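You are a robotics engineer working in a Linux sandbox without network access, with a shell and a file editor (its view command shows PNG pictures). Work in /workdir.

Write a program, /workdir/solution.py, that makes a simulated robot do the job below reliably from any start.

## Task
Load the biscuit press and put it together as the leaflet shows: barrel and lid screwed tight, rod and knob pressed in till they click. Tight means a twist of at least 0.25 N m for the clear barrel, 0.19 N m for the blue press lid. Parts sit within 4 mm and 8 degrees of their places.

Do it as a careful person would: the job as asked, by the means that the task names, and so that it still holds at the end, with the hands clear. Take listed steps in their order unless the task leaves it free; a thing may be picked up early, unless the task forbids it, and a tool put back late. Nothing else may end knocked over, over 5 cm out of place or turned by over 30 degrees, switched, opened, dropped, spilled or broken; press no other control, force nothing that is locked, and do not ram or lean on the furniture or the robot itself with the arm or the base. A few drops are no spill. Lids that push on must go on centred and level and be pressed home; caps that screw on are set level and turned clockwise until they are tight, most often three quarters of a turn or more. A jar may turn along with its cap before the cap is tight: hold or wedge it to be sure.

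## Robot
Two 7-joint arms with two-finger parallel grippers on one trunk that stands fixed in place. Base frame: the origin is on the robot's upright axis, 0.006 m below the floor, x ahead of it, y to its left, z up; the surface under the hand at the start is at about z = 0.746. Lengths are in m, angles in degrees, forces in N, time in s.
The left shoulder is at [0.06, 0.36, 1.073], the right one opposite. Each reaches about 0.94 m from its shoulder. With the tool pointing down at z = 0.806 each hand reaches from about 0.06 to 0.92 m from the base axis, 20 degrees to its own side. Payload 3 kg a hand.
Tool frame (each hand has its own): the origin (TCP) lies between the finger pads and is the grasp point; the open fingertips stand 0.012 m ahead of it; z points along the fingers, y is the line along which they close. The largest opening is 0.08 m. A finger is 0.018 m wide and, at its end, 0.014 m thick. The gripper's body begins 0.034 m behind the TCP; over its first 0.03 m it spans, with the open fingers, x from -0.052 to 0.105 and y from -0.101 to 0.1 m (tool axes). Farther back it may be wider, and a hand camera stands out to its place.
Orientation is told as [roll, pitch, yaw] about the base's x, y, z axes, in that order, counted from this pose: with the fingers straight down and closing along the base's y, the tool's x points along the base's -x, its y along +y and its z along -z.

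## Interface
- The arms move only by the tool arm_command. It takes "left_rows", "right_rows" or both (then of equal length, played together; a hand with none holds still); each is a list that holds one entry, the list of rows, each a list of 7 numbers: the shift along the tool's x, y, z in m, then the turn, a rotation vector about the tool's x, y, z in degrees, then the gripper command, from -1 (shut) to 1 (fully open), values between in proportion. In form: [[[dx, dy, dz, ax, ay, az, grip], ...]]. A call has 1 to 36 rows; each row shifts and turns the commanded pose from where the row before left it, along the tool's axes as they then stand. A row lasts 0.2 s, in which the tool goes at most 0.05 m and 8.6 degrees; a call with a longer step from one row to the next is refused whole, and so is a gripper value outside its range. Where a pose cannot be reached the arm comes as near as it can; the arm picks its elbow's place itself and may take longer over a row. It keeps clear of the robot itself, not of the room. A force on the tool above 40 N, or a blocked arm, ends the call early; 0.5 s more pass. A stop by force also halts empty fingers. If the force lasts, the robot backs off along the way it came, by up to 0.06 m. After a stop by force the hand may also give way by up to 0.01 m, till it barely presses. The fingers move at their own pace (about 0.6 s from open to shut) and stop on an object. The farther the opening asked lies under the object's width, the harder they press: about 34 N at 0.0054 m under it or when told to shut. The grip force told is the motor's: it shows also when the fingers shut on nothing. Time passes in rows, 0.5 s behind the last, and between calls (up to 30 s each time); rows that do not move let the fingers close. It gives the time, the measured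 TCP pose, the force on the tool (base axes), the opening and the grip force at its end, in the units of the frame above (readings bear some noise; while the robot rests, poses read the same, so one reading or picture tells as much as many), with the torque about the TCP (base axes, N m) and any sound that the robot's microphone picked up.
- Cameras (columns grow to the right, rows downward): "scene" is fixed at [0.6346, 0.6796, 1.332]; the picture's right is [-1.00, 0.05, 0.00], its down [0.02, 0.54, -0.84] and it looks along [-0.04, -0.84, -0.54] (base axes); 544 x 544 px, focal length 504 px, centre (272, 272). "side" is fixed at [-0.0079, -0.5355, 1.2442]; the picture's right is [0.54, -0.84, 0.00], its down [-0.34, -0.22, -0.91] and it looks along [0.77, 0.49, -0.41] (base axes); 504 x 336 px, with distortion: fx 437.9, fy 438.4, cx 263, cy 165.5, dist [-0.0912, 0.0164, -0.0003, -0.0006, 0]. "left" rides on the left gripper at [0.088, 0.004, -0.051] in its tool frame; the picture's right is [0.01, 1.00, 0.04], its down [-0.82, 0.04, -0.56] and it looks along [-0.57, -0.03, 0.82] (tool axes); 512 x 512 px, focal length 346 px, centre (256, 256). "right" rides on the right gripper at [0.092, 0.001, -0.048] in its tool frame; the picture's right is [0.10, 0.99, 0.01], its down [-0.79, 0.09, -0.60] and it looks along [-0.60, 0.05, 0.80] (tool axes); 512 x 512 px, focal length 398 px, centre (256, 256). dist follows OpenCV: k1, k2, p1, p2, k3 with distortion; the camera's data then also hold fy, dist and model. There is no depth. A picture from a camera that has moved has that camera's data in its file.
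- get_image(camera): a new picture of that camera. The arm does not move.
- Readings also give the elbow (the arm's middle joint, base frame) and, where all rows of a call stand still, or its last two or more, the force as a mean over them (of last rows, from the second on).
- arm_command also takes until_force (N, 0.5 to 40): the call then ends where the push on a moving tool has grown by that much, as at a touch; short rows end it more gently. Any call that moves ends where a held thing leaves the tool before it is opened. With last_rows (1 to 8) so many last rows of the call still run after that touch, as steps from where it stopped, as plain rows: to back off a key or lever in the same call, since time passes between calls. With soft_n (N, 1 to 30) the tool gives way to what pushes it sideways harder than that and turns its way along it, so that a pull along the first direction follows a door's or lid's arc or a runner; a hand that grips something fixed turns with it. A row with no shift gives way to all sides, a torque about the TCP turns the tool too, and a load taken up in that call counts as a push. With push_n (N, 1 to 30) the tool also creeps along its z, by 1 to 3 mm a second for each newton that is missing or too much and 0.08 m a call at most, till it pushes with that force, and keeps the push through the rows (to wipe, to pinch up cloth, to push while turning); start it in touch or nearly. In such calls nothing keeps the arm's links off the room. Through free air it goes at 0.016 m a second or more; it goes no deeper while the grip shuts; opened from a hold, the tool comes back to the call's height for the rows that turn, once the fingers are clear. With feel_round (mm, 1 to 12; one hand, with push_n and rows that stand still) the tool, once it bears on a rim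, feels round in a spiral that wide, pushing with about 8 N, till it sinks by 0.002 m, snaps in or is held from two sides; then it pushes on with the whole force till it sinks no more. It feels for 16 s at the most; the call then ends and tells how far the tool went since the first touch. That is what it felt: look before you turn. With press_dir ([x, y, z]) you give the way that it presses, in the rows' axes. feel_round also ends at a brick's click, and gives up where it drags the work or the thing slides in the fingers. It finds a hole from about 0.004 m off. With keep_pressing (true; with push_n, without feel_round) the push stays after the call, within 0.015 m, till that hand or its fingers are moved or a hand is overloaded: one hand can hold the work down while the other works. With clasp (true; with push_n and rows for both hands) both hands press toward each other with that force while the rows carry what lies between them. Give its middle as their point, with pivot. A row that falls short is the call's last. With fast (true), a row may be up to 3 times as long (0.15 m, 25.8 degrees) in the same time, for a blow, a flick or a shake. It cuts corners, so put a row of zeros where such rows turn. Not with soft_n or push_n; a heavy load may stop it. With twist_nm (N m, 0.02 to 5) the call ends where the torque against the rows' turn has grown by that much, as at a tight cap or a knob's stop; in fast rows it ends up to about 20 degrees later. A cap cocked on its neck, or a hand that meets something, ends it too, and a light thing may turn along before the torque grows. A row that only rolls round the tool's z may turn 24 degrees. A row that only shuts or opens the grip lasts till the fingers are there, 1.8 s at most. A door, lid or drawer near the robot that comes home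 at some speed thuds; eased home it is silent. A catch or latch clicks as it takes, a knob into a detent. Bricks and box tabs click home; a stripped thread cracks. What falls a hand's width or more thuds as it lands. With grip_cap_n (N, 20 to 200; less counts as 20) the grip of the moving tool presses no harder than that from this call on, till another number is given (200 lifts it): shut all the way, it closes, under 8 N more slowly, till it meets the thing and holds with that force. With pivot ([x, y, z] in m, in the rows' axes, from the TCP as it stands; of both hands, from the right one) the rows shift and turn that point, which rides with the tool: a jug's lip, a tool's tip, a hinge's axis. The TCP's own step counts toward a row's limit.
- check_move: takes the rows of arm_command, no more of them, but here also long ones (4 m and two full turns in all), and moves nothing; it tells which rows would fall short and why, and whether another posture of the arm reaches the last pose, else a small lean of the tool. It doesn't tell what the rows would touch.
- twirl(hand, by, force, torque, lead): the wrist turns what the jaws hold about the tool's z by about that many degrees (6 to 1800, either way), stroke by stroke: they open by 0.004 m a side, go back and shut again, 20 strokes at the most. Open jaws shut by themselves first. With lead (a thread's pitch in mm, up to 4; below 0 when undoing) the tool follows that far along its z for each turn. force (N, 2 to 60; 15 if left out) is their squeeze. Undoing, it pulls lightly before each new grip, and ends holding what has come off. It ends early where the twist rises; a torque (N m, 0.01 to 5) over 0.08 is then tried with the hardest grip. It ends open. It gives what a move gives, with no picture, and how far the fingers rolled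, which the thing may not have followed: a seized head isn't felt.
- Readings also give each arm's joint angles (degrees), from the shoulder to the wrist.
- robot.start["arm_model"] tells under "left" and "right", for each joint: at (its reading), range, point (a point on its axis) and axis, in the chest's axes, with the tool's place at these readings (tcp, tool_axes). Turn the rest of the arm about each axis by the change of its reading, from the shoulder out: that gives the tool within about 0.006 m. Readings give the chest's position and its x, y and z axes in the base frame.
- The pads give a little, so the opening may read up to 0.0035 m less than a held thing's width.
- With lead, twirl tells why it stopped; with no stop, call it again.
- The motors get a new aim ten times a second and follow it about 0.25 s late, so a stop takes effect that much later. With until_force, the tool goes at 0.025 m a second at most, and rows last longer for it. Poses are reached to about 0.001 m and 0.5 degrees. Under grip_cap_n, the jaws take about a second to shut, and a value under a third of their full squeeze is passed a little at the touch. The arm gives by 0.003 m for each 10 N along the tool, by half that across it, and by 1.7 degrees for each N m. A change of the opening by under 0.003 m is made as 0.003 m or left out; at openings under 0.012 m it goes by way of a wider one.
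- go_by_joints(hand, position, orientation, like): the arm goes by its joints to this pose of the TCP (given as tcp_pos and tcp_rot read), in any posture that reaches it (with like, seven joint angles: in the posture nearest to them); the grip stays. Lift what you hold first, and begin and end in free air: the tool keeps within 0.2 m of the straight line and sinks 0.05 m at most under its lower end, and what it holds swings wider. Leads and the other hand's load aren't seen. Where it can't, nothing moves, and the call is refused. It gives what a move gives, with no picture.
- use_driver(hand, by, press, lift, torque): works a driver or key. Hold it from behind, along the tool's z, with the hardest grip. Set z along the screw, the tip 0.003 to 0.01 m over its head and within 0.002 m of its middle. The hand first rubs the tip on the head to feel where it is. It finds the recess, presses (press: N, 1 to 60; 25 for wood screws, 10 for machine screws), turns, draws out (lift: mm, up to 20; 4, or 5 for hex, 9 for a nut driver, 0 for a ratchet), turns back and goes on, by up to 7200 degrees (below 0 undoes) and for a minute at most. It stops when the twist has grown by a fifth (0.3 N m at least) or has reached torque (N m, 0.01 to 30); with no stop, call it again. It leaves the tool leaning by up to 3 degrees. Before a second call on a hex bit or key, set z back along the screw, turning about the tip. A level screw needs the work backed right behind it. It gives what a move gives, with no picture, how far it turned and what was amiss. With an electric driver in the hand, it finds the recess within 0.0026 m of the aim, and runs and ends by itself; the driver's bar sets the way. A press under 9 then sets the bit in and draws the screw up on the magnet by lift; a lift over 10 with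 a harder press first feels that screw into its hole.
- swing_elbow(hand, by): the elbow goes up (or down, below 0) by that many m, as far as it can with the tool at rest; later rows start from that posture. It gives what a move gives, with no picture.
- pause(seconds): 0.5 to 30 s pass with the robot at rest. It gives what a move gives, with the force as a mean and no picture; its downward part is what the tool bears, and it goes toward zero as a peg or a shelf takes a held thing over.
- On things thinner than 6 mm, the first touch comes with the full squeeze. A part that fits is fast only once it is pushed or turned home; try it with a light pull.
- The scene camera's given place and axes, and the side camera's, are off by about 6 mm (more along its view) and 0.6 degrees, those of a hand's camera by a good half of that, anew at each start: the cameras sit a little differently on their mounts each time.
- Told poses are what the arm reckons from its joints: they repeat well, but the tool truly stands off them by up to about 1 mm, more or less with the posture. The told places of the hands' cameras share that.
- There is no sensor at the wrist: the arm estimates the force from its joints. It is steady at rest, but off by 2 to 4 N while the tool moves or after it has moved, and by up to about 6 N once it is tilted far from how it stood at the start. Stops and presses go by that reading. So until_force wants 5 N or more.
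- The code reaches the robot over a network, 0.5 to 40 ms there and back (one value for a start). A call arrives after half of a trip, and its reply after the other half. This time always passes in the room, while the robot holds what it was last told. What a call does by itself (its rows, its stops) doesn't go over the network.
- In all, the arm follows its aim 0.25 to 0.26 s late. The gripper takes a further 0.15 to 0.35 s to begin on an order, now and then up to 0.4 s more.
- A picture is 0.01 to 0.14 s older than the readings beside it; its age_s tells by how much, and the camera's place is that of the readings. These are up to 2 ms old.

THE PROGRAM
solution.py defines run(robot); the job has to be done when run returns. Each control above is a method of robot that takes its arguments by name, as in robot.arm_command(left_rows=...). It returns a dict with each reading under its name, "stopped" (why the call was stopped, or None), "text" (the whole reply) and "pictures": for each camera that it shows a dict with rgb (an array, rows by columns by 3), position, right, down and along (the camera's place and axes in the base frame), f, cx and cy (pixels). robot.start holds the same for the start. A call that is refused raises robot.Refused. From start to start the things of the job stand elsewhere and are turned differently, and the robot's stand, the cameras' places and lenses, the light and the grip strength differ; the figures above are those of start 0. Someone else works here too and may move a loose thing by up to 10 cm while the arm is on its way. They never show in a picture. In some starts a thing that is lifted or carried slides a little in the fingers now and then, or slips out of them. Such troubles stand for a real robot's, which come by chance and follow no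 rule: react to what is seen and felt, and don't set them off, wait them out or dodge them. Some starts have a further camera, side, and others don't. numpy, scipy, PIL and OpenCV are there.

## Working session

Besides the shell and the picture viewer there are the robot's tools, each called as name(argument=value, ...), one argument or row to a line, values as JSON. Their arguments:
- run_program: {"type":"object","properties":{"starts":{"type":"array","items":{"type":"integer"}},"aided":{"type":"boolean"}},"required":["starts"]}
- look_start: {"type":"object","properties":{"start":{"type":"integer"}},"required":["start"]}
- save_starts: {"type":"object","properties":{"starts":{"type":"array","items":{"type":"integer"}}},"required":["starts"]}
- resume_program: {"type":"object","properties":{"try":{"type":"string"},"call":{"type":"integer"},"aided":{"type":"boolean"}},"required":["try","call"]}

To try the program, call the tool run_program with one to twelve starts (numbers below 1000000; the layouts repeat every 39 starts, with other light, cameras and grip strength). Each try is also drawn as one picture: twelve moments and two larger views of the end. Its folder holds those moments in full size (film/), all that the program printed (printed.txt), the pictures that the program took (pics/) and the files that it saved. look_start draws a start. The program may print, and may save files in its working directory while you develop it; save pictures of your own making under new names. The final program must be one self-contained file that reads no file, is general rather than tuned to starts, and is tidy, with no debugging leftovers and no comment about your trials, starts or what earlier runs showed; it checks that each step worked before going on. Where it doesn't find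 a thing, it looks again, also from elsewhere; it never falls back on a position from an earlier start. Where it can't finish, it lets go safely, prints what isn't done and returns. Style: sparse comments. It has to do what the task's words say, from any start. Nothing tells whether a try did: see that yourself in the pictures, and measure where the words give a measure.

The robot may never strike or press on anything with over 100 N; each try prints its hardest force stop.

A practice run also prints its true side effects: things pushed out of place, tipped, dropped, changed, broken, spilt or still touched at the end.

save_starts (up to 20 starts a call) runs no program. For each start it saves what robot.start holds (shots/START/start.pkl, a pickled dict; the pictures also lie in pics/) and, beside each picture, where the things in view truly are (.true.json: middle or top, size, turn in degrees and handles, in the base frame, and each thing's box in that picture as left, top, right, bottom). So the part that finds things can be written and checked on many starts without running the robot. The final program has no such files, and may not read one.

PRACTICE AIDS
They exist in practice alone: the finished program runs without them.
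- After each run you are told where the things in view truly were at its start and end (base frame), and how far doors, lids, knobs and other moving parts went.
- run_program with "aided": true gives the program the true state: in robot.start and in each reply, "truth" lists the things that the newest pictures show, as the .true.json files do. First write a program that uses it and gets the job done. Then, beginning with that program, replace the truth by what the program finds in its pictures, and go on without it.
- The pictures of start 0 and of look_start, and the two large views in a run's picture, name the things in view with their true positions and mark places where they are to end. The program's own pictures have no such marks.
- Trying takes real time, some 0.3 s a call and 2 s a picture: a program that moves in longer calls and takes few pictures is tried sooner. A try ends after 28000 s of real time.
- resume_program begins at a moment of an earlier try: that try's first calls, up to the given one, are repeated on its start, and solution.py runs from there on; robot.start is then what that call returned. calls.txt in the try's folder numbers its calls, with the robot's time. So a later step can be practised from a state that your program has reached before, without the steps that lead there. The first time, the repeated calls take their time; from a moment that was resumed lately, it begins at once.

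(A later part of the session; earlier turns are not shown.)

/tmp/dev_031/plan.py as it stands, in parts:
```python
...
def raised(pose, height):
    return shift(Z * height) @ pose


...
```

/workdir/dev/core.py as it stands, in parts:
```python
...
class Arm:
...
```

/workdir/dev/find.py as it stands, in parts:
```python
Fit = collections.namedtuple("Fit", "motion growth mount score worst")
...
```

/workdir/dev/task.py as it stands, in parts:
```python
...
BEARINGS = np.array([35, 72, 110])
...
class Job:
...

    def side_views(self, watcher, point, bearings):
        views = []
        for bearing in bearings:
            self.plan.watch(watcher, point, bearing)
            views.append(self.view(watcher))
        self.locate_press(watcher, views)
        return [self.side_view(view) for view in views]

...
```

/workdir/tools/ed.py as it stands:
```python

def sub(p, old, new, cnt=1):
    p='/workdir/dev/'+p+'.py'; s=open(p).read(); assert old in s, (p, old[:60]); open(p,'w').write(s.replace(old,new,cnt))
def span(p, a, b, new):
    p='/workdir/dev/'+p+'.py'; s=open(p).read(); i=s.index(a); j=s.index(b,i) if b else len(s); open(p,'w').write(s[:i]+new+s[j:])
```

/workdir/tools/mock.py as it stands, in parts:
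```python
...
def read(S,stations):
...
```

```bash
cd /workdir && sed -n 298,330p dev/task.py; cat dev/main.py dev/dbg.py; tail -n +125 dev/parts.py
```

```text
            self.set_down(arm)
        raise Trouble(f"the {part.name} cannot be taken")

    def summit(self):
        return max(top_of(part)[2] for part in self.press)

    def seat(self, part, loose=False):
        """The height of the part's middle in the press."""
        fitting = FITTINGS[part.name]
        base = self.parts.get(fitting.base)
        bottom = base.centre[2] - base.length / 2 if base and base.name != "foot" else self.scene.table
        return bottom + mm(fitting.seat + loose * fitting.proud) + part.length / 2

    def entry(self, arm, mate, yaw):
        """The tool pose that holds the part upright over its mate, level with the top of the press."""
        (part, grip), = arm.load.items()
        tool = np.linalg.inv(grip)
        return shift([*top_of(mate)[:2], self.summit() + part.length / 2]) @ turn(Z * (yaw + 90 - heading(tool[:3, 1]))) @ tool

    def present(self, arm, mate):
        """Holds the part over its mate and has the other hand look at both; returns the tool's yaw."""
        part, = arm.load
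        # The hand keeps out of the watcher's way; the handle goes crosswise to the hand that will steady the rod.
        hand = np.concatenate([corners(*box) for box in body_boxes(arm)])
        options = []
        for yaw in YAWS:
            entry = self.entry(arm, mate, yaw)
            bulk = (hand @ entry[:3, :3].T @ circle(arm.other.sign * BEARINGS).T).max()
            options.append((500 * bulk + 5 * bool(part.bar) * abs((yaw + 90) % 180 - 90), arm, [raised(entry, 0.03)]))
        yaw = heading(self.plan.go(options, arm.width)[1][0][:3, 1]) - 90
        self.sight(arm, mate, self.side_views(arm.other, top_of(mate)))
        if part.name != "rod":
            self.plan.park(arm.other)
def run(robot):
    job = Job(robot)
    steps = job.steps()
    failures = 0
    while steps and failures < 4:
        name, step = steps[0]
        try:
            if failures:
                job.survey(aside=0.02 * (failures % 3 - 1))
            step()
            steps, failures = steps[1:], 0
        except (Trouble, robot.Refused) as trouble:
            print(f"Could not {name}: {trouble}")
            failures += 1
            job.free_hands()
    job.free_hands()
    if steps:
        print("Not done:", ", ".join(name for name, _ in steps))


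import pickle, traceback, time, os, json
T = {}; TRIALS = []; LOG = []; FITS = []; STATES = {}; N = [0]; OUT = open('trace.txt', 'w')
def say(*a): print(*a, file=OUT, flush=True)
def _f(v, k=1000, d=1): return '[' + ' '.join(f'{x * k:.{d}f}' for x in np.ravel(v)) + ']'
class Spy:
    def __init__(s, robot):
        s.r = robot; s.start = s.take(robot.start); s.Refused = robot.Refused; s.resumed = s.start.get('t', 9) > 1
        if s.resumed: s.start = pickle.load(open('/workdir/runs/%s/log.pkl' % open('/workdir/resume.txt').read().split()[0], 'rb'))[3]
    def take(s, r):
        for t in r.get('truth', []):
            n = t['name'].split()[-1] if t['name'] != 'chilled dough log' else 'dough'; t['call'] = N[0]; T[n] = t
        return r
    def get_image(s, **a): N[0] += 1; return s.take(s.r.get_image(**a))
    def go_by_joints(s, **a): N[0] += 1; say('  . go_by_joints', a); return s.take(s.r.go_by_joints(**a))
    def arm_command(s, **a):
        N[0] += 1; l = s.take(s.r.arm_command(**a)); h = 'left' if 'left_rows' in a else 'right'; o = 'right' if h == 'left' else 'left'
        ex = {k[:40]: str(v)[:(30 if 'changed by as much' in str(v) else 75 if k == 'stopped' else 160)] for k, v in l.items() if not k.startswith(('stops so far', 'stopped in', 'left_', 'right_', 'chest', 'truth', 'pictures', 'text', 'left joints', 'right joints', 'arm_model')) and k != 't' and v is not None}
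        who = [f.name for f in traceback.extract_stack() if f.name not in ('follow', 'move', 'command', 'arm_command', 'w', '<lambda>', '__enter__', '__exit__')][-2:]
        if who[-1] == 'view': return l
        say('  .', N[0], '/'.join(who), h[0], len(a[h + '_rows'][0]), round(l['t']), _f(l[h + '_tcp_pos']), _f(l[h + '_tcp_rot'], 1, 0), 'F', _f(l[h + '_force'], 1, 0), 'Tz', l[h + '_torque'][2], l[o + '_torque'][2], 'w %.1f' % (1e3 * l[h + '_gripper_width']), l[h + '_finger_force'], ('!! %s' % ex) if ex else '', _f(l[h + '_joint angles'], 1, 0) if 'reach,' in str(ex) else '')
        return l
_view = Arm.view
def view(a):
    v = _view(a); v.n = N[0]; v.side = a.side
    if len(LOG) > 160: os.makedirs('more', exist_ok=True); cv2.imwrite(f'more/{N[0]}.png', v.image[..., ::-1].astype(np.uint8))
    LOG.append(dict(n=N[0], cam=(v.told.copy(), v.focal, v.centre), side=a.side, tool=v.tool, width=v.width, error=a.mount_error.copy(), k=Part.scale, table=JOB.scene.table, load={p.name: g for p, g in a.load.items()},
                    poses={p.name: p.pose.copy() for p in JOB.scene.placed()}, press=[p.name for p in JOB.press], T={n: t for n, t in T.items() if n in SHAPES}))
    return v
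Arm.view = view
_fit = fit
def fit(group, views, freedom, *a, **k):
    r = _fit(group, views, freedom, *a, **k); who = [f.name for f in traceback.extract_stack() if f.name[0] != '<'][-2]; p = group[-1]; c = (r.motion @ p.pose)[:3, 3]; A = k.get('axes', np.eye(3))
    if not views or who in ('spot', 'sharpen'): return r
    FITS.append(dict(who=who, group={q.name: q.pose.copy() for q in group}, views=[v.n for v in views], freedom=freedom, cover={q.name: q.pose.copy() for q in k.get('cover', ())}, result=tuple(r)))
    t = T.get(p.name)
    if who == 'fit_press' and len(views) == 1 and 'axes' in k: say('   side', views[0].n, _f((c - p.centre) @ A), '%.2f' % r.score); return r
    say('  fit', who, p.name, [v.n for v in views][-3:], 'moved', _f((c - p.centre) @ A), 'rot %.1f' % sum(between(np.eye(4), r.motion)[1] @ A), ('err %s%s tilt %s' % (_f((c - t['centre']) @ A), '' if t['call'] >= views[0].n else '(old)', t.get('tilt'))) if t else '', 'grow %.1f%%' % (100 * r.growth) if r.growth else '', *(['mount', _f(r.mount[:3]), _f(r.mount[3:], 1, 2)] if who == 'calibrate' else []), 'score %.2f %.2f' % (r.score, r.worst))
    return r
def snapshot(name):
    S = JOB.scene
    STATES[N[0]] = dict(name=name, k=Part.scale, table=S.table, clutter=S.clutter, bare=S.bare, press=[p.name for p in S.press], clicks=JOB.rig.clicks,
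        rev=S.parts['barrel'].reversible, parts={n: (None if p.pose is None else p.pose.copy(), p.stand) for n, p in S.parts.items()}, reply={k: v for k, v in JOB.rig.reply.items() if k not in ('pictures', 'truth')},
        arms=[dict(aim=a.aim.copy(), opening=a.opening, mount_error=a.mount_error.copy(), mount_slack=a.mount_slack, eye=a.eye, pitch=a.pitch, load={p.name: g for p, g in a.load.items()}) for a in JOB.arms])
def restore(job, st):
    S = job.scene; Part.scale, S.table, S.clutter, S.bare = st['k'], st['table'], st['clutter'], st['bare']; S.press[:] = [S.parts[n] for n in st['press']]
    for n, (pose, stand) in st['parts'].items(): S.parts[n].pose, S.parts[n].stand = pose, stand
    S.parts['barrel'].reversible = st.get('rev', True)
    for a, d in zip(job.arms, st['arms']): a.__dict__.update(d); a.load = {S.parts[n]: g for n, g in d['load'].items()}
def wrap(cls, name):
    f = getattr(cls, name)
    def w(s, *a, **k):
        say(' >', name, N[0], *[getattr(x, 'name', None) or getattr(x, 'side', None) or (x if isinstance(x, str) else '') for x in a])
        try: return f(s, *a, **k)
        except Trouble as e: say(' <', name, N[0], 'TROUBLE', e); raise
    setattr(cls, name, w)
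for _n in 'survey pick set_down screw try_lid sink'.split(): wrap(Job, _n)
_spot = Scene.spot
def spot(s, part, views, lost=()):
    r = _spot(s, part, views, lost); t = T.get(part.name); f = sorted(s.found, key=lambda x: -x[0]); b = f[0]
    rival = next((x[0] for x in f if x[2] is not None and np.linalg.norm(x[2][:3, 3] - b[2][:3, 3]) > 0.03), 0) if b[2] is not None else 0
    say('   spot', part.name, r and _f(part.centre, d=0), r and 'z%.1f' % part.pose[2, 2], part.stand, 'score %.2f rival %.2f' % (b[0], rival), *(['err', _f(part.centre - t['centre'], d=0) if r else t['centre'], 'tilt', t.get('tilt')] if t else []))
    return r
Scene.spot = spot
_update = Scene.update
def update(s, views):
    say('   presence', *['%s %.2f' % (p.name, s.presence(p, p.pose, views)) + ('/%.0f' % (1e3 * np.linalg.norm(p.centre - T[p.name]['centre'])) if p.name in T else '') for p in s.placed() if p not in s.press[1:]])
    _update(s, views)
Scene.update = update
_init = Job.__init__; _steps = Job.steps
def init(s, r):
    global JOB; JOB = s; _init(s, r)
def steps(s):
    def one(name, step):
        def w():
            snapshot(name); say('STEP', N[0], name)
            try: step()
            except Exception as e:
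                snapshot(name); say('FAILED', N[0], name, repr(e)[:200], [f.name for f in traceback.extract_tb(e.__traceback__) if f.name not in ('w', '<lambda>', '__enter__')]); raise
        return name, w
    out = [one(*x) for x in _steps(s)]
    if s.rig.robot.resumed:
        d, n = open('/workdir/resume.txt').read().split()[:2]; N[0] = int(n); st = pickle.load(open(f'/workdir/runs/{d}/log.pkl', 'rb'))[2][N[0]]; restore(s, st); s.rig.reply = st['reply']
        out = out[[x[0] for x in out].index(st['name']):]
        if 'only' in open('/workdir/resume.txt').read(): out = out[:int(open('/workdir/resume.txt').read().split('only')[1].split()[0])]
        if 'recover' in open('/workdir/resume.txt').read(): s.free_hands(); s.survey()
    return out
Job.__init__ = init; Job.steps = steps
_run = run
def run(robot):
    try:
        _run(Spy(robot))
        if T: JOB.rig.robot.get_image(camera='scene')
    except Exception: say('CRASH', traceback.format_exc()); print('CRASH')
    say('END t %.0f k %.4f table %.4f cpu %.0f' % (JOB.rig.reply['t'], Part.scale, JOB.scene.table or 0, time.process_time()))
    if 'foot' in T: say('SEAT', *[f"{n} {_f(np.array(T[n]['centre']) - [*T['foot']['centre'][:2], JOB.seat(p)], d=0)}{T[n].get('tilt') or ''}" for n, p in JOB.parts.items() if n in T and p in JOB.press])
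    pickle.dump((LOG, FITS, STATES, {k: v for k, v in JOB.rig.robot.start.items() if k != 'truth'}), open('log.pkl', 'wb'))
    def patch(self, pose):
        """Points that show the part's colour."""
        inner, outer, bottom, top = self.tubes[0]
        if self.bar or abs(pose[2, 2]) < 0.7:
            return apply(pose, mm(np.linspace(-0.7, 0.7, 12)[:, None] * (X * self.bar[0] if self.bar else Z * -bottom)))
        height = (top + bottom) / 2 + np.sign(pose[2, 2]) * max(0, (top - bottom) / 2 - 3)
        return apply(pose, mm(circle(np.arange(0, 360, 30)) * max(0.7 * outer, (inner + outer) / 2) + Z * height))


def mm(nominal):
    return nominal * Part.scale / 1000


def circle(angles):
    angles = np.radians(angles)
    return np.stack([np.cos(angles), np.sin(angles), 0 * angles], -1)
```

```bash
cd /workdir && cat dev/scene.py dev/plan.py
```

```text
def distance(points, to):
    return cKDTree(to).query(points)[0] if len(to) else np.full(len(points), 9.0)


def confirmed(clouds, distinct):
    """The points, thinned out, that show in two scans or lie on a wide surface of a colour distinct from the table's."""
    cloud = np.concatenate(clouds)
    cloud = cloud[(cloud[:, 0] > 0.2) & (cloud[:, 0] < 1.2) & (np.abs(cloud[:, 1]) < 0.85) & (cloud[:, 2] > 0.0075)]
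    size = np.where(cloud[:, 2:] > 0.11, 0.01, 0.005)
    cloud = np.unique(np.round(cloud / size) * size, axis=0)
    distinct = np.unique(np.round(distinct / 0.01) * 0.01, axis=0)
    witnesses = sum(distance(cloud, own) < 0.005 + 0.03 * cloud[:, 2] for own in clouds)
    return cloud[(witnesses > 1) | (cKDTree(distinct).query_ball_point(cloud, 0.025, return_length=True) > 16)]


def without_specks(cloud):
    cells = tuple(np.round(cloud[:, :2] / 0.005 + [0, 175]).astype(int).T)
    ground = np.zeros((250, 350), bool)
    ground[cells] = True
    ground = ndimage.binary_opening(ndimage.binary_closing(ground, np.ones((2, 2))), np.ones((4, 4)))
    return cloud[ndimage.binary_dilation(ground)[cells] | (cloud[:, 2] > 0.11)]


class Scene:
    """What is known of the table and of the things on it."""

    CELLS = np.stack(np.meshgrid(np.arange(0.2, 1, 0.008), np.arange(-0.72, 0.72, 0.008), [0]), -1).reshape(-1, 3)
    PLAINEST_FIRST = "lid dough disc piston knob collar foot handle rod barrel".split()

    def __init__(self):
        self.parts = {name: Part(name, **shape) for name, shape in SHAPES.items()}
        self.press = []
        self.table = None
        self.clutter = self.bare = np.zeros((0, 3))  # heights count from the table
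        self.mistakes = collections.defaultdict(list)
        self.backdrop = []  # the first survey's pictures, with the parts blanked

    @property
    def level(self):
        return self.table or TABLE

    def set_table(self, level):
        self.table = level
        for part in self.placed():
            if part not in self.press:
                part.pose[2, 3] = self.resting(part, part.pose)[2, 3]

    def placed(self):
        return [part for part in self.parts.values() if part.pose is not None]

    def resting(self, part, pose):
        return shift(Z * (self.table + mm(part.stand) - part.surface(pose)[:, 2].min())) @ pose

    def obstacles(self, skip=()):
        points = self.clutter + Z * self.level
        for part in skip:
            if part.stand:  # the block that it stands on is flat, whatever the scan's noise says
                points = points[(np.linalg.norm(points[:, :2] - part.centre[:2], axis=1) > 0.075) | (points[:, 2] > self.table + 0.045)]
        return np.concatenate([points, *[part.surface() for part in self.placed() if part not in skip]])

    def read(self, stations):
        """Takes in a survey: triples of pictures, the middle one first."""
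        views = [station[0] for station in stations]
        scans = [stereo(station[0], station[1:]) for station in stations]
        first = self.table is None
        if first:
            self.table = np.median([level for level, _ in scans])
        clouds = [view.position + (points - view.position) * (view.position[2] - self.table) / (view.position[2] - level)
                  - Z * self.table for view, (level, points) in zip(views, scans)]
        distinct = [cloud[~view.shows_table(cloud + Z * self.table)] for view, cloud in zip(views, clouds)]
        self.clutter = confirmed(clouds, np.concatenate(distinct))
        cells = self.CELLS + Z * self.table
        self.bare = sum(view.sees(cells) * (view.shows_table(cells) - 0.3) for view in views) > 0
        if first:
            self.gauge(views)
        else:
            self.update(views)
        self.clutter = without_specks(self.clutter)

    def gauge(self, views):
        """Finds the parts for the first time; the plainest ones give the scale and the table's height."""
        gauges = []
        for name in self.PLAINEST_FIRST:
            part = self.parts[name]
            if not self.spot(part, views):
                continue
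            growth = self.sharpen(part, views, 0.006, 0.05)
            if len(gauges) < 4:
                gauges.append([Part.scale * growth, part.centre[2] - growth * (self.resting(part, part.pose)[2, 3] - self.table)])
                Part.scale, self.table = np.median(gauges, 0)
            self.set_table(self.table)
            self.discount(part)
        self.backdrop = views
        for view, part in itertools.product(views, self.placed()):
            view.blank(part.centre + 1.3 * (part.surface() - part.centre))

    def update(self, views):
        """Searches for the parts that are no longer where they were."""
        lost = []
        for part in map(self.parts.get, self.PLAINEST_FIRST):
            if part in self.press[1:]:
                continue
            if part.pose is None or self.doubts(part, part.pose) or self.presence(part, part.pose, views) < 0.17:
                lost.append(part)
            else:
                self.discount(part)
        for part in lost:
            before = part.pose
            found = self.spot(part, views, lost)
            if found:
                self.sharpen(part, views)
                self.discount(part)
            if part in self.press:
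                travel = part.centre - before[:3, 3] if found and not part.lying else np.zeros(3)
                part.pose = before
                for member in self.press:
                    member.pose = shift(travel * [1, 1, 0]) @ member.pose
            elif part.name == "barrel" and found and not part.lying and before is not None and abs(before[2, 2]) > 0.9:
                part.pose[:3, :3] = turn(X * 180 * (before[2, 2] < 0))[:3, :3]
            elif part.name == "barrel":
                part.reversible = True
        for part in self.press[1:]:
            self.discount(part)

    def doubts(self, part, pose):
        return sum(np.linalg.norm(pose[:2, 3] - wrong[:2]) < 0.012 for wrong in self.mistakes[part])

    def presence(self, part, pose, views):
        """How well the views show the part at about that pose."""
        found = [np.max(match(part, pose, view, square(3, 0.0015), self.press), 1) for view in views if view.sees(pose[:3, 3])]
        return sum(score * sight for score, sight in found) / (0.5 + sum(sight for _, sight in found))

    def sharpen(self, part, views, rise=0, growth=0):
        near = [view for view in views if view.sees(part.centre)] or views
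        result = fit([part], near, [0.01, 0.01, rise, 0, 0, 8 * part.directed, growth], (0.002, 0.25))
        part.pose = result.motion @ part.pose
        return 1 + result.growth

    def discount(self, part):
        """Takes the points that belong to the part out of the clutter."""
        shell = part.surface() - Z * self.table
        shell = np.concatenate([shell, (shell + shell.mean(0)) / 2])
        heights, top = self.clutter[:, 2], shell[:, 2].max()
        own = (distance(self.clutter[:, :2], shell[:, :2]) < 0.012 + 0.15 * np.minimum(heights, top)) & (heights < 1.3 * top + 0.02)
        own &= heights > 0.032 * bool(part.stand)
        self.clutter = self.clutter[~own]

    def spot(self, part, views, lost=()):
        """Searches the table for a part: first as it usually rests, then on any face."""
        hint = self.parts["disc"] if part.name == "rod" and part.pose is None else part
        moved = part.pose is not None and self.presence(part, part.pose, views) < 0.17
        taken = [other.surface()[:, :2] for other in self.placed() if other not in (part, *lost, *self.press[1:])]
        flat, heights = self.CELLS[:, :2], self.clutter[:, 2]
        vacant = distance(flat, np.concatenate([np.zeros((0, 2)), *taken])) > 0.008

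        def weight(pose):
            if hint.pose is None:
                return 1
            apart = np.linalg.norm(pose[:2, 3] - hint.centre[:2])
            return np.interp(apart, [0.11, 0.4], [1, 0.7]) if hint is part else 0.5 ** (abs(apart - mm(73)) > 0.02)

        found = [(0, part.stand, None)]
        usual, *others = part.faces()
        for face, part.stand in [(usual, part.stand), *[(face, 0) for face in [usual] * bool(part.stand) + others]]:
            rests = [self.resting(part, rest) for rest in face]
            top = part.surface(rests[0])[:, 2].max() - self.table
            where = vacant.copy()
            if len(rests) > 1:
                fitting = (heights > 0.8 * top - 0.008) & (heights < top + 0.02)
                where &= distance(flat, self.clutter[fitting, :2]) < max(part.length / 2, 0.035)
                where &= distance(flat, self.clutter[heights > 0.14, :2]) > 0.06
            if moved:
                where |= vacant & (np.linalg.norm(flat - part.centre[:2], axis=1) < 0.15)
            scored = [(score * weight(pose), pose) for score, pose in search(part, views, rests, self.CELLS[where], self.press)]
            for score, pose in sorted(scored, key=lambda item: -item[0])[:60]:
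                if moved:  # what looked like the part before it moved is something else
                    score -= 0.8 * weight(pose) * max(0, self.presence(part, pose, self.backdrop) - 0.05)
                found.append((score * 0.6 ** (0 if moved else self.doubts(part, pose)), part.stand, pose))
            if not lost and max(item[0] for item in found) > 0.22:
                break
        score, stand, pose = max(found, key=lambda item: item[0])
        self.found = found
        part.stand, part.pose = (stand, pose) if score > 0.13 else found[0][1:]
        return part.pose is not None

    def free_spots(self, wish, skip=()):
        """Bare places on the table, the best first: roomy, near the wished place, and away from anything tall."""
        things = self.obstacles(skip) - Z * self.table
        flat = self.CELLS[:, :2]
        room = distance(flat, np.concatenate([things[things[:, 2] > 0.008, :2], flat[~self.bare]]))
        cost = (np.linalg.norm(flat - wish, axis=1) + 4 * (0.07 - room).clip(0)
                + 2 * (0.13 - distance(flat, things[things[:, 2] > 0.04, :2])).clip(0)
                + 2 * (0.22 - distance(flat, things[things[:, 2] > 0.11, :2])).clip(0)
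                + 4 * (0.17 - distance(flat, [part.centre[:2] for part in self.press if part not in skip])).clip(0))
        cost[room < 0.042] = np.inf
        while np.isfinite(cost.min()):
            best = self.CELLS[cost.argmin()]
            yield best
            cost[np.linalg.norm(self.CELLS - best, axis=1) < 0.04] = np.inf


# Opposite corners of boxes round the hand (tool frame) and round its camera (from the lens).
BODY = np.array([[[-21, -104, -100], [21, 104, -34]], [[-53, -16, -80], [0, 16, -43]], [[0, -12, -102], [90, 12, -62]],
                 [[-25, -100, -145], [25, 100, -100]], [[-50, -50, -290], [50, 50, -97]]]) / 1000
CAMERA = np.array([[[-15, -17, -35], [5, 17, 6]], [[5, -17, -35], [22, 17, -4]]]) / 1000
AMPLE = 0.025


def body_boxes(arm):
    return np.concatenate([BODY, CAMERA + arm.eye])


def hand_points(arm):
    grids = [np.meshgrid(*[np.linspace(a, b, int((b - a) / 0.02) + 2) for a, b in zip(low, high)])
             for low, high in np.concatenate([finger_boxes(arm.width), body_boxes(arm)])]
    return apply(arm.pose, np.concatenate([np.stack(grid, -1).reshape(-1, 3) for grid in grids]))


def lowest(boxes, tool):
    return (boxes * tool[2, :3]).min(1).sum(1).min() + tool[2, 3]


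class Planner:
    """Picks poses and paths that the arms reach and that keep them off the things on the table."""

    def __init__(self, scene):
        self.scene = scene

    def room(self, arm, tools, width, skip=(), alone=False, stretch=0.0006):
        """The clearance at each tool pose, up to AMPLE; negative where it collides or is out of reach, and the postures."""
        tools = np.reshape(tools, (-1, 4, 4))
        joints, miss = arm.chain.solve(tools)
        points = np.concatenate([self.scene.obstacles([*skip, *arm.load]), hand_points(arm.other)[:0 if alone else None]])
        boxes = np.concatenate([finger_boxes(width), body_boxes(arm)])
        spare = np.where(np.arange(len(boxes)) < 4, 0.0015, 0.005)
        middles, halves = boxes.mean(1), np.diff(boxes, axis=1)[:, 0] / 2
        links = arm.chain.forward(joints)[1]
        forearm = np.linspace(links[:, 5], links[:, 3], 8)
        result = cKDTree(points).query(forearm, distance_upper_bound=0.1)[0].min(0) - 0.07
        result = np.where(miss < stretch, np.minimum(result, AMPLE), -1)
        for part, grip in arm.load.items():
            result = np.minimum(result, (part.surface(grip) @ tools[:, 2, :3].T).min(0) + tools[:, 2, 3] - self.scene.level + 0.004)
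        for i in np.flatnonzero(result > 0):
            local = (points - tools[i, :3, 3]) @ tools[i, :3, :3]
            local = local[(np.abs(local - [0.03, 0, -0.1]) < [0.115, 0.13, 0.22]).all(1)]
            gaps = np.linalg.norm((np.abs(local[:, None] - middles) - halves).clip(0), axis=2) - spare
            result[i] = min(gaps.min(initial=result[i]), lowest(body_boxes(arm), tools[i]) - self.scene.level - 0.004,
                            *[part.gaps(local, grip).min(initial=1) for part, grip in arm.load.items()])
        return result, joints

    def rank(self, options, width, skip=(), alone=False):
        """The feasible options (cost, arm, poses), best first, weighing cost against clearance and against turning the hand."""
        ranked = []
        for arm in {option[1] for option in options}:
            own = [option for option in options if option[1] is arm]
            rooms, joints = self.room(arm, [poses for _, _, poses in own], width, skip, alone)
            strains = (np.abs(joints[:, 4:] - [0, 90, -45]) - [45, 80, 125]).clip(0) @ [0.3, 0.6, 0.5]
            for (cost, _, poses), room, strain in zip(own, rooms.reshape(len(own), -1).min(1), strains.reshape(len(own), -1).max(1)):
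                if room > 0:
                    turning = np.linalg.norm(between(arm.pose, poses[0])[1])
                    crossing = max(0, -arm.sign * poses[0][1, 3])
                    ranked.append((cost + strain + 0.3 / (room + 0.003) + 0.03 * turning + 100 * crossing, arm, poses))
        if not ranked:
            raise Cramped("there is no room for the hand")
        return [option[1:] for option in sorted(ranked, key=lambda option: option[0])]

    def go(self, options, width, skip=(), alone=False):
        """Travels to the first pose of the best option that there is a way to; empty fingers take that width."""
        for arm, poses in self.rank(options, width, skip, alone)[:12]:
            with contextlib.suppress(Cramped):
                self.travel(arm, poses[0], None if arm.load else width)
                return arm, poses
        raise Cramped("there is no free way for the hand")

    def route(self, arm, goal, height, straight, inward):
        """A path by way of that height, maybe drawing in first. The hand turns as its joints would, so it never winds up."""
        start = arm.pose
        ends = [raised(pose, max(0, height - pose[2, 3])) for pose in (start, goal)]
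        outward = [(pose[:3, 3] - arm.chain.points[1]) * [1, 1, 0] for pose in ends]
        drawn = [shift(-unit(way) * np.clip(np.linalg.norm(way) - 0.55, 0, inward)) @ pose for way, pose in zip(outward, ends)]
        joints, miss = arm.chain.solve(drawn + ends)
        reached = np.where((miss < 0.002)[:, None, None], drawn + ends, arm.chain.forward(joints)[0])
        count = 7 if np.linalg.norm(between(start, goal)[1]) > 15 else 2
        stops = arm.chain.forward(np.linspace(*joints[:2], count))[0]
        stops[[0, -1]] = reached[:2]
        if straight:
            stops[:, :3, 3] = np.linspace(stops[0, :3, 3], stops[-1, :3, 3], count)
        first = [reached[2], reached[2]] if height > start[2, 3] else []
        last = [reached[3], reached[3]] if height > goal[2, 3] else []
        stops = stops if inward else stops[1:-1]
        return subdivide(start, [*first, *stops, *last, goal], 0.02 if arm.load else 0.04, 8.4)

    def travel(self, arm, goal, opening=None):
        """Moves through free air, as low as is safe."""
        if opening is not None:
            arm.opening = min(opening, OPEN)
        way = goal[:3, 3] - arm.pose[:3, 3]
        if arm.load and way[2] > 0.04 and np.hypot(*way[:2]) > 0.16:  # a load is carried low and lifted late
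            with contextlib.suppress(Cramped):
                self.travel(arm, shift(-0.12 * unit(way * [1, 1, 0]) + Z * (0.005 - way[2])) @ goal)
        width = max(arm.width, arm.opening)
        best = (-1, None)
        top = max(arm.pose[2, 3], goal[2, 3])
        for straight, inward, extra in itertools.product((True, False), (0, 0.15), (-1, 0, 0.04, 0.09, 0.15, 0.22, 0.3)):
            path = self.route(arm, goal, top + extra, straight, inward)
            rooms = self.room(arm, [arm.pose, *subdivide(arm.pose, path, 0.014, 8.5)], width, stretch=0.008)[0]
            wanted = min(0.024 if arm.load else 0.015, 0.8 * rooms[0], 0.8 * rooms[-1])
            first = np.argmax(rooms > 0)
            best = max(best, (rooms[min(first, 3):].min(), path), key=lambda item: item[0])
            if best[0] >= max(wanted, 1e-6 if rooms[0] > 0 else 0.005):
                break
        if best[0] <= 0:
            raise Cramped("there is no free way for the hand")
        arm.aim = arm.pose
        if not arm.follow(best[1]):
            raise Trouble(f"the {arm.side} arm stopped on its way")

    def station(self, arm, x, y, lean):
        """The tool pose that puts the camera high over a place on the arm's side, leaning ahead."""
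        tool = tool_pose((0, 0, 0), 0, arm.pitch - lean)
        return shift([x, y * arm.sign, TABLE + 0.425] - tool[:3, :3] @ arm.eye) @ tool

    def watch(self, arm, point, bearing):
        """Puts the camera where it sees the point from the side, from about that bearing."""
        things = self.scene.obstacles([*self.scene.press, *arm.other.load])
        options = []
        for swing, reach, slope in itertools.product(range(-24, 25, 12), (0.2, 0.23, 0.27, 0.32), (13, 20, 26, 33)):
            eye = point + reach * (circle(bearing + swing) + Z * np.tan(np.radians(slope)))
            tool = tool_pose((0, 0, 0), bearing + swing + 180, slope + arm.pitch - 85)
            hidden = distance(np.linspace(point, eye, 20)[6:], things).min() < 0.025
            options.append((abs(swing) + 300 * reach + 2 * abs(slope - 26) + 60 * hidden, arm, [shift(eye - tool[:3, :3] @ arm.eye) @ tool]))
        self.go(options, OPEN)

    def park(self, arm):
        goal = self.station(arm, 0.36, 0.43, 12)
        if np.linalg.norm(between(arm.pose, goal)[0]) > 0.03:
            self.travel(arm, goal)
```

```bash
cd /workdir && cat dev/view.py dev/find.py; cat tools/mock.py tools/mockall.sh
```

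```text
def corners(low, high):
    return np.stack(np.meshgrid(*np.transpose([low, high])), -1).reshape(-1, 3)


def finger_boxes(width):
    """Opposite corners of the pads and of the fingers above them, in the tool frame."""
    boxes = np.array([[[-9, 0, -5], [9, 14, 12]], [[-10.5, 2, -34], [10.5, 25, -5]]]) / 1000 + Y * width / 2
    return np.sort(np.concatenate([boxes, boxes * [1, -1, 1]]), axis=1)


def sample(image, pixels):
    flat = np.zeros((pixels.size // 512 + 1, 256, 2), np.float32)
    flat.reshape(-1)[:pixels.size] = pixels.reshape(-1)
    values = cv2.remap(image, flat, None, cv2.INTER_LINEAR).reshape(-1, *image.shape[2:])
    return values[:pixels.size // 2].reshape(pixels.shape[:-1] + image.shape[2:])


def vertex(before, at, after):
    """Where between three samples their parabola is lowest."""
    return np.clip((before - after) / (2 * (before + after - 2 * at) + 1e-6), -0.5, 0.5)


class View:
    """One picture of a hand camera. The error of its mount (shift and turn, tool axes) is shared with its other pictures."""

    def __init__(self, picture, tool, width, error):
        self.tool, self.width, self.error = tool, width, error
        self.told = shift(picture["position"])
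        self.told[:3, :3] = np.transpose([picture["right"], picture["down"], picture["along"]])
        self.focal, self.centre = picture["f"], np.array([picture["cx"], picture["cy"]]) - 0.5
        self.image = np.asarray(picture["rgb"], np.float32)
        self.mount(error)
        self.free = np.zeros(self.image.shape[:2], np.float32)
        self.free[3:-3, 3:-3] = 1
        for low, high in finger_boxes(width):
            self.blank(apply(tool, corners(low - 0.003, high + 0.003)))

    def mount(self, error):
        self.position = self.told[:3, 3] + self.tool[:3, :3] @ error[:3]
        self.axes = (turn(self.tool[:3, :3] @ error[3:]) @ self.told)[:3, :3].T

    def displace(self, vector):
        self.told = shift(vector) @ self.told
        self.mount(self.error)

    def project(self, points):
        local = (points - self.position) @ self.axes.T
        return self.focal * local[..., :2] / np.maximum(local[..., 2:], 0.005) + self.centre

    def rays(self, pixels):
        return (pixels - self.centre) / self.focal @ self.axes[:2] + self.axes[2]

    def normals(self, points, tangents):
        along = unit(self.project(points + tangents * 1e-4) - self.project(points))
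        return along[:, ::-1] * [1, -1]

    def blank(self, points):
        cv2.fillConvexPoly(self.free, cv2.convexHull(self.project(points).astype(np.int32)), 0)

    def sees(self, points):
        return sample(self.free, self.project(points)) > 0.99

    def hues(self):
        smooth = cv2.GaussianBlur(self.image, (0, 0), 1) + 8
        light = smooth.mean(2)
        return np.log(np.dstack([smooth[..., 0] / smooth[..., 1], smooth[..., 2] / smooth[..., 1], light / np.median(light[::4, ::4])]))

    def likeness(self, colour, pixels):
        low, high = np.transpose(colour).astype(np.float32)
        hues = sample(self.hues, pixels)
        from_above = self.axes[2, 2] < -0.55  # the sides of things lie in shade
        beyond = np.maximum(low - hues, hues - high).clip(0) @ np.float32([12, 8, 3 * from_above])
        return (1 - beyond).clip(0)

    def shows_table(self, points):
        """Which of the points fall on pixels of the table's colour."""
        middle = square(20, 0.0075) * [1, 3, 1] + [0.6, 0, TABLE]
        middle = middle[self.sees(middle)]
        if not len(middle):
            return np.zeros(len(points), bool)
        table = np.median(sample(self.hues, self.project(middle)), 0)
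        return (np.abs(sample(self.hues, self.project(points)) - table) < [0.08, 0.1, 0.6]).all(1)

    def grain(self):
        """The doubled angle of the edges' normals, as vectors whose length saturates with contrast."""
        smooth = cv2.GaussianBlur(np.sqrt(self.image + 8), (0, 0), 1)
        du, dv = cv2.Sobel(smooth, -1, 1, 0, scale=1 / 8), cv2.Sobel(smooth, -1, 0, 1, scale=1 / 8)
        uu, vv, uv = (cv2.GaussianBlur(product.mean(2), (0, 0), 0.8) for product in (du * du, dv * dv, du * dv))
        return np.dstack([uu - vv, 2 * uv]) / (uu + vv + 0.1 ** 2)[..., None]


def stereo(view, others):
    """Sweeps level planes through pictures taken side by side; gives the table's height and the points above it."""
    def detail(one):
        light = np.sqrt(one.image + 8)
        return cv2.GaussianBlur(light, (0, 0), 0.9) - cv2.GaussianBlur(light, (0, 0), 5)

    def height(index):
        return view.position[2] - 1 / (0.7 + 0.06 * index)

    def landing(pixels, level):
        rays = view.rays(pixels)
        return view.position + rays * ((level - view.position[2]) / rays[:, 2])[:, None]

    frame = np.float32([[128, 64], [384, 64], [384, 256], [128, 256]])
    levels = height(np.arange(135))
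    own, details = detail(view), [detail(other) for other in others]
    costs = []
    for level in levels:
        cost, valid = 0, view.free
        for other, image in zip(others, details):
            warp = cv2.getPerspectiveTransform(np.float32(other.project(landing(frame, level))), frame), own.shape[1::-1]
            cost = cost + cv2.absdiff(cv2.warpPerspective(image, *warp), own)
            valid = valid * cv2.warpPerspective(other.free, *warp, flags=cv2.INTER_NEAREST)
        costs.append(cv2.blur(cv2.transform(cost, np.ones((1, 3))) + 1000 * (1 - valid), (7, 7))[::2, ::2].copy())
    costs = np.array(costs)

    near = np.flatnonzero(np.abs(levels - TABLE) < 0.045)
    judged = costs[near].max(0) < 15
    votes = np.log(costs[near][:, judged] + 0.01).mean(1)
    top = 1 + votes[1:-1].argmin()
    table = height(near[top] + vertex(*votes[top - 1:top + 2]))

    best = 1 + costs[1:-1].argmin(0)
    around = np.take_along_axis(costs, best + np.arange(-1, 2)[:, None, None], 0)
    rival = np.where(np.abs(np.arange(len(levels), dtype=np.int16)[:, None, None] - np.int16(best)) > 3, costs, 99).min(0)
    sure = judged & (around[1] < 0.7 * rival) & (around[1] < 0.65 * costs[levels < table + 0.005].min(0))
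    rows, columns = np.nonzero(cv2.filterSpeckles(np.int16(best * sure), 0, 14, 1)[0])
    level = height(best + vertex(*around))[rows, columns]
    return table, landing(2.0 * np.stack([columns, rows], 1), level)


Fit = collections.namedtuple("Fit", "motion growth mount score worst")


def edges(part, pose, view, spacing, cover):
    points, tangents = part.outline(pose, view.position, spacing)
    shown = np.ones(len(points), bool)
    for other in cover:
        if other is not part and other.colour is not CLEAR:
            shown &= ~other.hides(points, view.position, other.pose)
    return points[shown], view.normals(points[shown], tangents[shown])


def match(part, pose, view, offsets, cover=(), spacing=5):
    """How well the picture shows the part at each offset from the pose, and how much of it is in sight there."""
    points, normals = edges(part, pose, view, spacing, cover)
    if len(points) < 6:
        return np.zeros((2, len(offsets)))
    moves = np.float32(view.project(pose[:3, 3] + offsets) - view.project(pose[:3, 3]))[:, None]
    pixels = moves + np.float32(view.project(points))
    u, v = np.float32(normals.T)
    free = sample(view.free, pixels)
    grain = sample(view.grain, pixels)
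    score = (free * (grain[..., 0] * (u * u - v * v) + grain[..., 1] * 2 * u * v)).sum(1) / (free.sum(1) + 2)
    pixels = moves + np.float32(view.project(part.patch(pose)))
    tint = np.maximum(view.likeness(part.colour, pixels), 0.5 - sample(view.free, pixels)).mean(1)
    return score.clip(0) * np.minimum(1, tint / 0.6), np.clip(2 * free.mean(1) - 0.6, 0, 1)


def square(count, step):
    line = np.arange(-count, count + 1) * step
    return np.stack(np.meshgrid(line, line, [0]), -1).reshape(-1, 3)


def search(part, views, rests, cells, cover=()):
    """Scores and poses, best first, of the part in any of its resting poses near any of the cells."""
    middle = rests[0][:3, 3]
    seen = np.array([view.sees(cells + middle) for view in views])
    alike = np.array([np.max([view.likeness(part.colour, view.project(cells + point))
                              for point in (part.patch(rests[0])[::3] if len(rests) == 1 else [middle])], 0) for view in views])
    likely = (seen * alike).sum(0) > 0.6 * seen.sum(0)
    offsets = square(8, 0.0025)
    found = []
    for tile in np.unique(np.round(cells[likely] / 0.035), axis=0) * 0.035:
        near = sorted((view for view in views if view.sees(tile + middle + offsets[::36]).mean() > 0.3),
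                      key=lambda view: np.linalg.norm(view.position - tile - middle))[:4]
        for rest in rests * bool(near):
            total, weight = 0, 0.5
            for view in near:
                score, sight = match(part, shift(tile) @ rest, view, offsets, cover)
                total += sight * (0.8 * cv2.dilate(score.reshape(17, 17), np.ones((3, 3))).ravel() + 0.2 * score)
                weight += sight
                if (total / weight).max() < 0.14 and weight.min() > 1.4:
                    break
            found.append(((total / weight).max(), shift(tile + offsets[(total / weight).argmax()]) @ rest))
    return sorted(found, key=lambda item: -item[0])


def settle(part, views, poses, reach, heights, cover=()):
    """The pose that best matches all the views, up to reach sideways and by one of the heights from one of the poses."""
    offsets = (square(7, reach / 7) + np.multiply.outer(heights, Z)[:, None]).reshape(-1, 3)
    trust = 1 - 0.15 * np.tanh(np.linalg.norm(offsets, axis=1) / 0.008)
    found = []
    for rank, pose in enumerate(poses):
        scores = trust * (0.88 if rank else 1) * sum(np.prod(match(part, pose, view, offsets, cover, 2.5), 0) for view in views)
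        found.append((scores.max(), shift(offsets[scores.argmax()]) @ pose))
    return max(found, key=lambda item: item[0])[1]


def nearest_edges(view, pixels, normals, reach):
    """How far along each normal the picture's edge lies, and how clear it is."""
    steps = np.arange(-reach - 2, reach + 2.1, 0.5)
    across = pixels[:, None] + steps[:, None] * normals[:, None]
    along = normals[:, None, ::-1] * [1, -1]
    profile = sum(sample(view.image, across + along * side) for side in (-2, -1, 0, 1, 2)) / 5
    slope = np.linalg.norm(ndimage.gaussian_filter1d(profile, 1.3, axis=1, order=1, mode="nearest"), axis=2)
    before, at, after = slope[:, :-2], slope[:, 1:-1], slope[:, 2:]
    clarity = at ** 2 / (at ** 2 + 3 ** 2 + 0.1 * at.max(1, keepdims=True) ** 2) * (at >= before) * (at > after)
    clarity *= (sample(view.free, across[:, 1:-1]) > 0.99) & (sample(view.free, pixels[:, None]) > 0.99)
    pick = np.arange(len(pixels)), (clarity * np.exp(-(steps[1:-1] / reach) ** 2)).argmax(1)
    distance = steps[1:-1][pick[1]] + 0.5 * vertex(-before[pick], -at[pick], -after[pick])
    return distance, clarity[pick]


def fit(group, views, freedom, slack=(0, 0), axes=np.eye(3), cover=(), roam=0.006):
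    """Draws a rigid group of parts onto the edges in the views.

    freedom is the expected spread of its shift and turn in the given axes and of its scale, slack that of the mounts.
    Returns the motion of the group, its change of scale, the change of the last view's mount, and how well it matches,
    on the whole and at worst."""
    mounts = [id(view.error) for view in views]
    slots = [slice(7 + 6 * mounts.index(mount), 13 + 6 * mounts.index(mount)) for mount in mounts]
    spread = np.concatenate([freedom, *[np.repeat(slack, 3)] * len(views)])
    centre = group[-1].centre
    state = np.zeros(len(spread))

    def update():
        for view, slot in zip(views, slots):
            view.mount(view.error + state[slot])
        motion = shift(axes @ state[:3]) @ turn(axes @ state[3:6], centre)
        grow = shift(centre) @ np.diag([*[1 + state[6]] * 3, 1]) @ shift(-centre)
        return motion, [(part, motion @ grow @ part.pose) for part in group]

    motion, posed = update()
    for reach in [0, 5] * bool(roam) + [3, 2, 2]:
        rows, gaps, weights = [], [], []
        for view, slot in zip(views, slots):
            if not reach:
                step = 1.3 * np.linalg.norm(view.position - centre) / view.focal
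                offsets = square(int(roam / step) + 1, step) @ view.axes
                jump = offsets[sum(np.prod(match(*item, view, offsets, cover), 0) for item in posed).argmax()]
            for part, pose in posed:
                points, normals = edges(part, pose, view, 1.5, cover)
                pixels = view.project(points)
                if reach:
                    gap, clarity = nearest_edges(view, pixels, normals, reach)
                else:
                    gap, clarity = (normals * (view.project(points + jump) - pixels)).sum(1), view.sees(points)
                sight, lever = points - view.position, points - centre
                rate = view.focal * normals @ view.axes[:2] - np.outer((normals * (pixels - view.centre)).sum(1), view.axes[2])
                rate /= np.maximum(sight @ view.axes[2], 0.005)[:, None]
                row = np.zeros((len(points), len(state)))
                row[:, :7] = np.column_stack([rate @ axes, np.radians(np.cross(lever, rate)) @ axes, (lever * rate).sum(1)])
                row[:, slot] = -np.hstack([rate @ view.tool[:3, :3], np.radians(np.cross(sight, rate)) @ view.tool[:3, :3]])
                rows.append(row * spread)
                gaps.append(gap + row @ state)
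                weights.append(clarity)
        rows, gaps, weights = map(np.concatenate, (rows, gaps, weights))
        solution = state / np.maximum(spread, 1e-9)
        for width in np.geomspace(reach, 0.5, 7) if reach else (100, 30, 10):
            trust = rows.T * weights / (1 + ((gaps - rows @ solution) / width) ** 2) ** 2
            solution = np.linalg.solve(trust @ rows + (2 if reach else 100) * np.eye(len(state)), trust @ gaps)
        state = solution * spread
        motion, posed = update()
    score, sight = np.hstack([match(*item, view, np.zeros((1, 3)), cover) for view in views for item in posed])
    for view in views:
        view.mount(view.error)
    return Fit(motion, state[6], state[slots[-1]], score @ sight / (sight.sum() + 0.1), score[sight > 0.3].min(initial=1))


"""Kinematic dry run of the planner on the true layouts."""
import pickle,sys,time,traceback; sys.path.insert(0,'tools')
from tab import truth
for f in 'core parts view find scene plan task main'.split(): exec(compile(open(f'dev/{f}.py').read(),f'dev/{f}.py','exec'))
cv2.setNumThreads(1)
class Mock:
    def __init__(s,st):
        s.start=st; s.r={k:v for k,v in st.items() if k not in('pictures',)}; s.r['stopped']=None; s.t=0; s.calls=0; s.pics=0; s.w={}
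        s.p={h:tool_pose(st[h+'_tcp_pos']) for h in('left','right')}
    def get_image(s,camera): s.pics+=1; return s.start
    def arm_command(s,**a):
        h='left' if 'left_rows' in a else 'right'; s.calls+=1; s.t+=.5
        assert 1<=len(a[h+'_rows'][0])<=36
        for r in a[h+'_rows'][0]:
            assert np.linalg.norm(r[:3])<=.05 and np.linalg.norm(r[3:6])<=(24 if np.abs(r[:5]).max()<1e-6 else 8.6),r
            s.p[h]=s.p[h]@shift(r[:3])@turn(r[3:6]); s.t+=.2
        s.r=dict(s.r); s.r[h+'_tcp_pos']=s.p[h][:3,3]; s.r[h+'_tcp_rot']=Rotation.from_matrix((s.p[h]@turn(Y*180))[:3,:3]).as_euler('xyz',degrees=True)
        s.r[h+'_gripper_width']=max((r[6]+1)*.04,s.w.get(h,0)); s.r[h+'_finger_force']=5; s.r['heard']='snap'
        if (r[6]+1)*.04>s.w.get(h,0)+.002: s.w[h]=0
        return s.r
def short(n): return 'dough' if 'dough' in n else n.split()[-1]
def read(S,stations):
    S.table=zt; Part.scale=k; pts=[np.zeros((0,3))]
    for n,t in TT.items():
        if short(n) in SHAPES and 'biscuit' not in n:
            S.parts[short(n)].pose=shift(t['centre'])@turn(Z*t['yaw'])@(turn(Y*90) if short(n)=='barrel' else np.eye(4)); continue
        a,b,c=t['size']; g=np.stack(np.meshgrid(np.arange(-a/2,a/2+.004,.007),np.arange(-b/2,b/2+.004,.007),[0.]),-1).reshape(-1,3); P=shift([*t['centre'][:2],0])@turn(Z*t['yaw'])
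        g[:,2]=t['foot_top_z'][1]-zt
        if 'leaflet' in n: g[:,2]=np.minimum(c,(g[:,1]*np.sign(P[0,1])+b/2)*1.96)
        if max(a,b)<.6: pts.append(apply(P,g))
    S.clutter=np.concatenate(pts); S.bare=(S.CELLS[:,0]>.33)&(abs(S.CELLS[:,1])<.6)
Scene.read=read
fit=lambda *a,**k: Fit(np.eye(4),0,np.zeros(6),1)
Job.touch_table=lambda s,spot:None
_v=Planner.watch
def vantage(s,arm,point,bearing):
    _v(s,arm,point,bearing); t=arm.pose; e=apply(t,arm.eye)-point; sw=round((heading(e)-bearing+180)%360-180); r=round(100*np.hypot(*e[:2])); sl=round(np.degrees(np.arctan2(e[2],np.hypot(*e[:2])))); out.append('<'+(f's{sw}' if sw else '')+(f'r{r}' if r>24 else '')+(f'e{sl}' if sl>12 else '')+'>'); return t
Planner.watch=vantage
_g=Job.grip
def grip(s,arm,part,width=None): M.w[arm.side]=mm(width or FITTINGS[part.name].width); return _g(s,arm,part,width)
Job.grip=grip
def screw(s,arm,part,middle,span,turned=0,holder=None):
    r=s.plan.room(arm,[turn(Z*a,part.centre)@middle for a in np.linspace(-span/2,span/2,9)],OPEN,s.press)[0]; out.append(f'screw{r.min()*1000:.0f}'); arm.move(turn(Z*-span/2,part.centre)@middle); grip(s,arm,part); return .006*(turned==0)
Job.screw=screw
_p=Job.pick
def pick(s,part,*a):
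    arm=_p(s,part,*a); t=np.degrees(np.arcsin(-arm.pose[2,0]*-1)); r=s.plan.room(arm,raised(arm.pose,-.03),arm.width+.008,[part])[0][0]
    out.append(f"{part.name[:3]}{arm.side[0].upper()}{'' if abs(t)<1 else round(t)}"+(f'({r*1000:.0f})' if r<.004 else '')); return arm
Job.pick=pick
_t=Planner.travel
def travel(s,arm,goal,opening=None):
    try: _t(s,arm,goal,opening)
    except Cramped:
        e=lambda p:np.round([*p[:3,3]*1000,*Rotation.from_matrix((p@turn(Y*180))[:3,:3]).as_euler('xyz',degrees=True)]).astype(int)
        print('   ',st,arm.side,e(arm.pose),e(goal),''.join('!' if r<-.5 else 'x' if r<=0 else '.' for r in s.room(arm,[arm.pose,*s.route(arm,goal,max(arm.pose[2,3],goal[2,3])+.15,True,.15)],max(arm.width,arm.opening),stretch=.008)[0])); raise
Planner.travel=travel
for st in map(int,sys.argv[1:]):
    TT=truth(st); zt=TT['press foot']['foot_top_z'][0] if 'press foot' in TT else TT['blue press lid']['foot_top_z'][0]; k=TT['clear barrel']['size'][2]/.1
    M=Mock(pickle.load(open(f'shots/{st}/start.pkl','rb'))); job=Job(M); out=[]; t0=time.time()
    for name,step in job.steps():
        try: step()
        except Trouble as e: out.append(f'FAIL[{name}: {e} @{[f.name for f in traceback.extract_tb(e.__traceback__)][-4:-1]}]'); break
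    print(st,np.round(job.parts["foot"].centre[:2],2),*out,f'| {M.t:.0f}s {M.calls}c {M.pics}p cpu{time.time()-t0:.0f}',flush=True)
export OMP_NUM_THREADS=1; python3 -W ignore tools/mock.py $(seq 0 2 38) > /tmp/a.txt 2>&1 & python3 -W ignore tools/mock.py $(seq 1 2 38) > /tmp/b.txt 2>&1; wait; cat /tmp/a.txt /tmp/b.txt | sort -n > /tmp/mock.txt; grep -E 'FAIL|^ |screw-|Error' /tmp/mock.txt | sed 's/<[^>]*>//g; s/  */ /g' | cut -c1-230
```

```bash
cd /workdir && cat > /tmp/e.py <<'EOF'
exec(open('tools/ed.py').read())
sub('dev/task.py', '''    def side_views(self, watcher, point, bearings):
        views = []
        for bearing in bearings:
''', '''    def side_views(self, watcher, point):
        views = []
        for bearing in watcher.sign * BEARINGS:
''')
sub('tools/mock.py', "fit=lambda *a,**k: Fit(np.eye(4),0,np.zeros(6),1)", """fit=lambda *a,**k: Fit(np.eye(4),0,np.zeros(6),1,1)
settle=lambda part,views,poses,*a,**k: poses[0]
_l=Arm.lower
def lower(a,goal):
    who=traceback.extract_stack()[-2]
    if who.name=='try_lid': goal=raised(goal,.008 if '0.006' in who.line else .005 if st%4<2 else .011)
    return _l(a,goal)
Arm.lower=lower""")
sub('tools/mock.py', "(f'e{sl}' if sl>12 else '')", "(f'e{sl}' if sl!=26 else '')")
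EOF
python3 /tmp/e.py && tools/build.sh && grep -n "bearing" dev/task.py dev/plan.py | head; OMP_NUM_THREADS=1 python3 -W ignore tools/mock.py 0 1 2>&1 | tail -12 | cut -c1-900
```

```text
           ~~~~~~~~~^^^^^^^^^^^^^^^^^^^^^^^^^^^^^^^^^^^^^^^^^^^^^^^^^^^^^^^^^^^^^^^^^^
  File "/workdir/tools/mock.py", line 47, in pick
    arm=_p(s,part,*a); t=np.degrees(np.arcsin(-arm.pose[2,0]*-1)); r=s.plan.room(arm,raised(arm.pose,-.03),arm.width+.008,[part])[0][0]
  File "dev/task.py", line 198, in pick
    self.locate(arm, part, tool)
    ~~~~~~~~~~~^^^^^^^^^^^^^^^^^
  File "dev/task.py", line 86, in locate
    result = fit([part], views, [0.01, 0.01, 0.0007, 0, 0, 5 * part.directed, 0.01], arm.mount_slack, roam=0.012)
  File "/workdir/tools/mock.py", line 33, in <lambda>
    fit=lambda *a,**k: Fit(np.eye(4),0,np.zeros(6),1)
                       ~~~^^^^^^^^^^^^^^^^^^^^^^^^^^^
TypeError: Fit.__new__() missing 1 required positional argument: 'worst'Traceback (most recent call last):
  File "/tmp/e.py", line 2, in <module>
    sub('dev/task.py', '''    def side_views(self, watcher, point, bearings):
    ~~~^^^^^^^^^^^^^^^^^^^^^^^^^^^^^^^^^^^^^^^^^^^^^^^^^^^^^^^^^^^^^^^^^^^^^^
            views = []
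            ^^^^^^^^^^
    ...<3 lines>...
            for bearing in watcher.sign * BEARINGS:
            ^^^^^^^^^^^^^^^^^^^^^^^^^^^^^^^^^^^^^^^
    ''')
    ^^^^
  File "<string>", line 3, in sub
FileNotFoundError: [Errno 2] No such file or directory: '/workdir/dev/dev/task.py.py'
```

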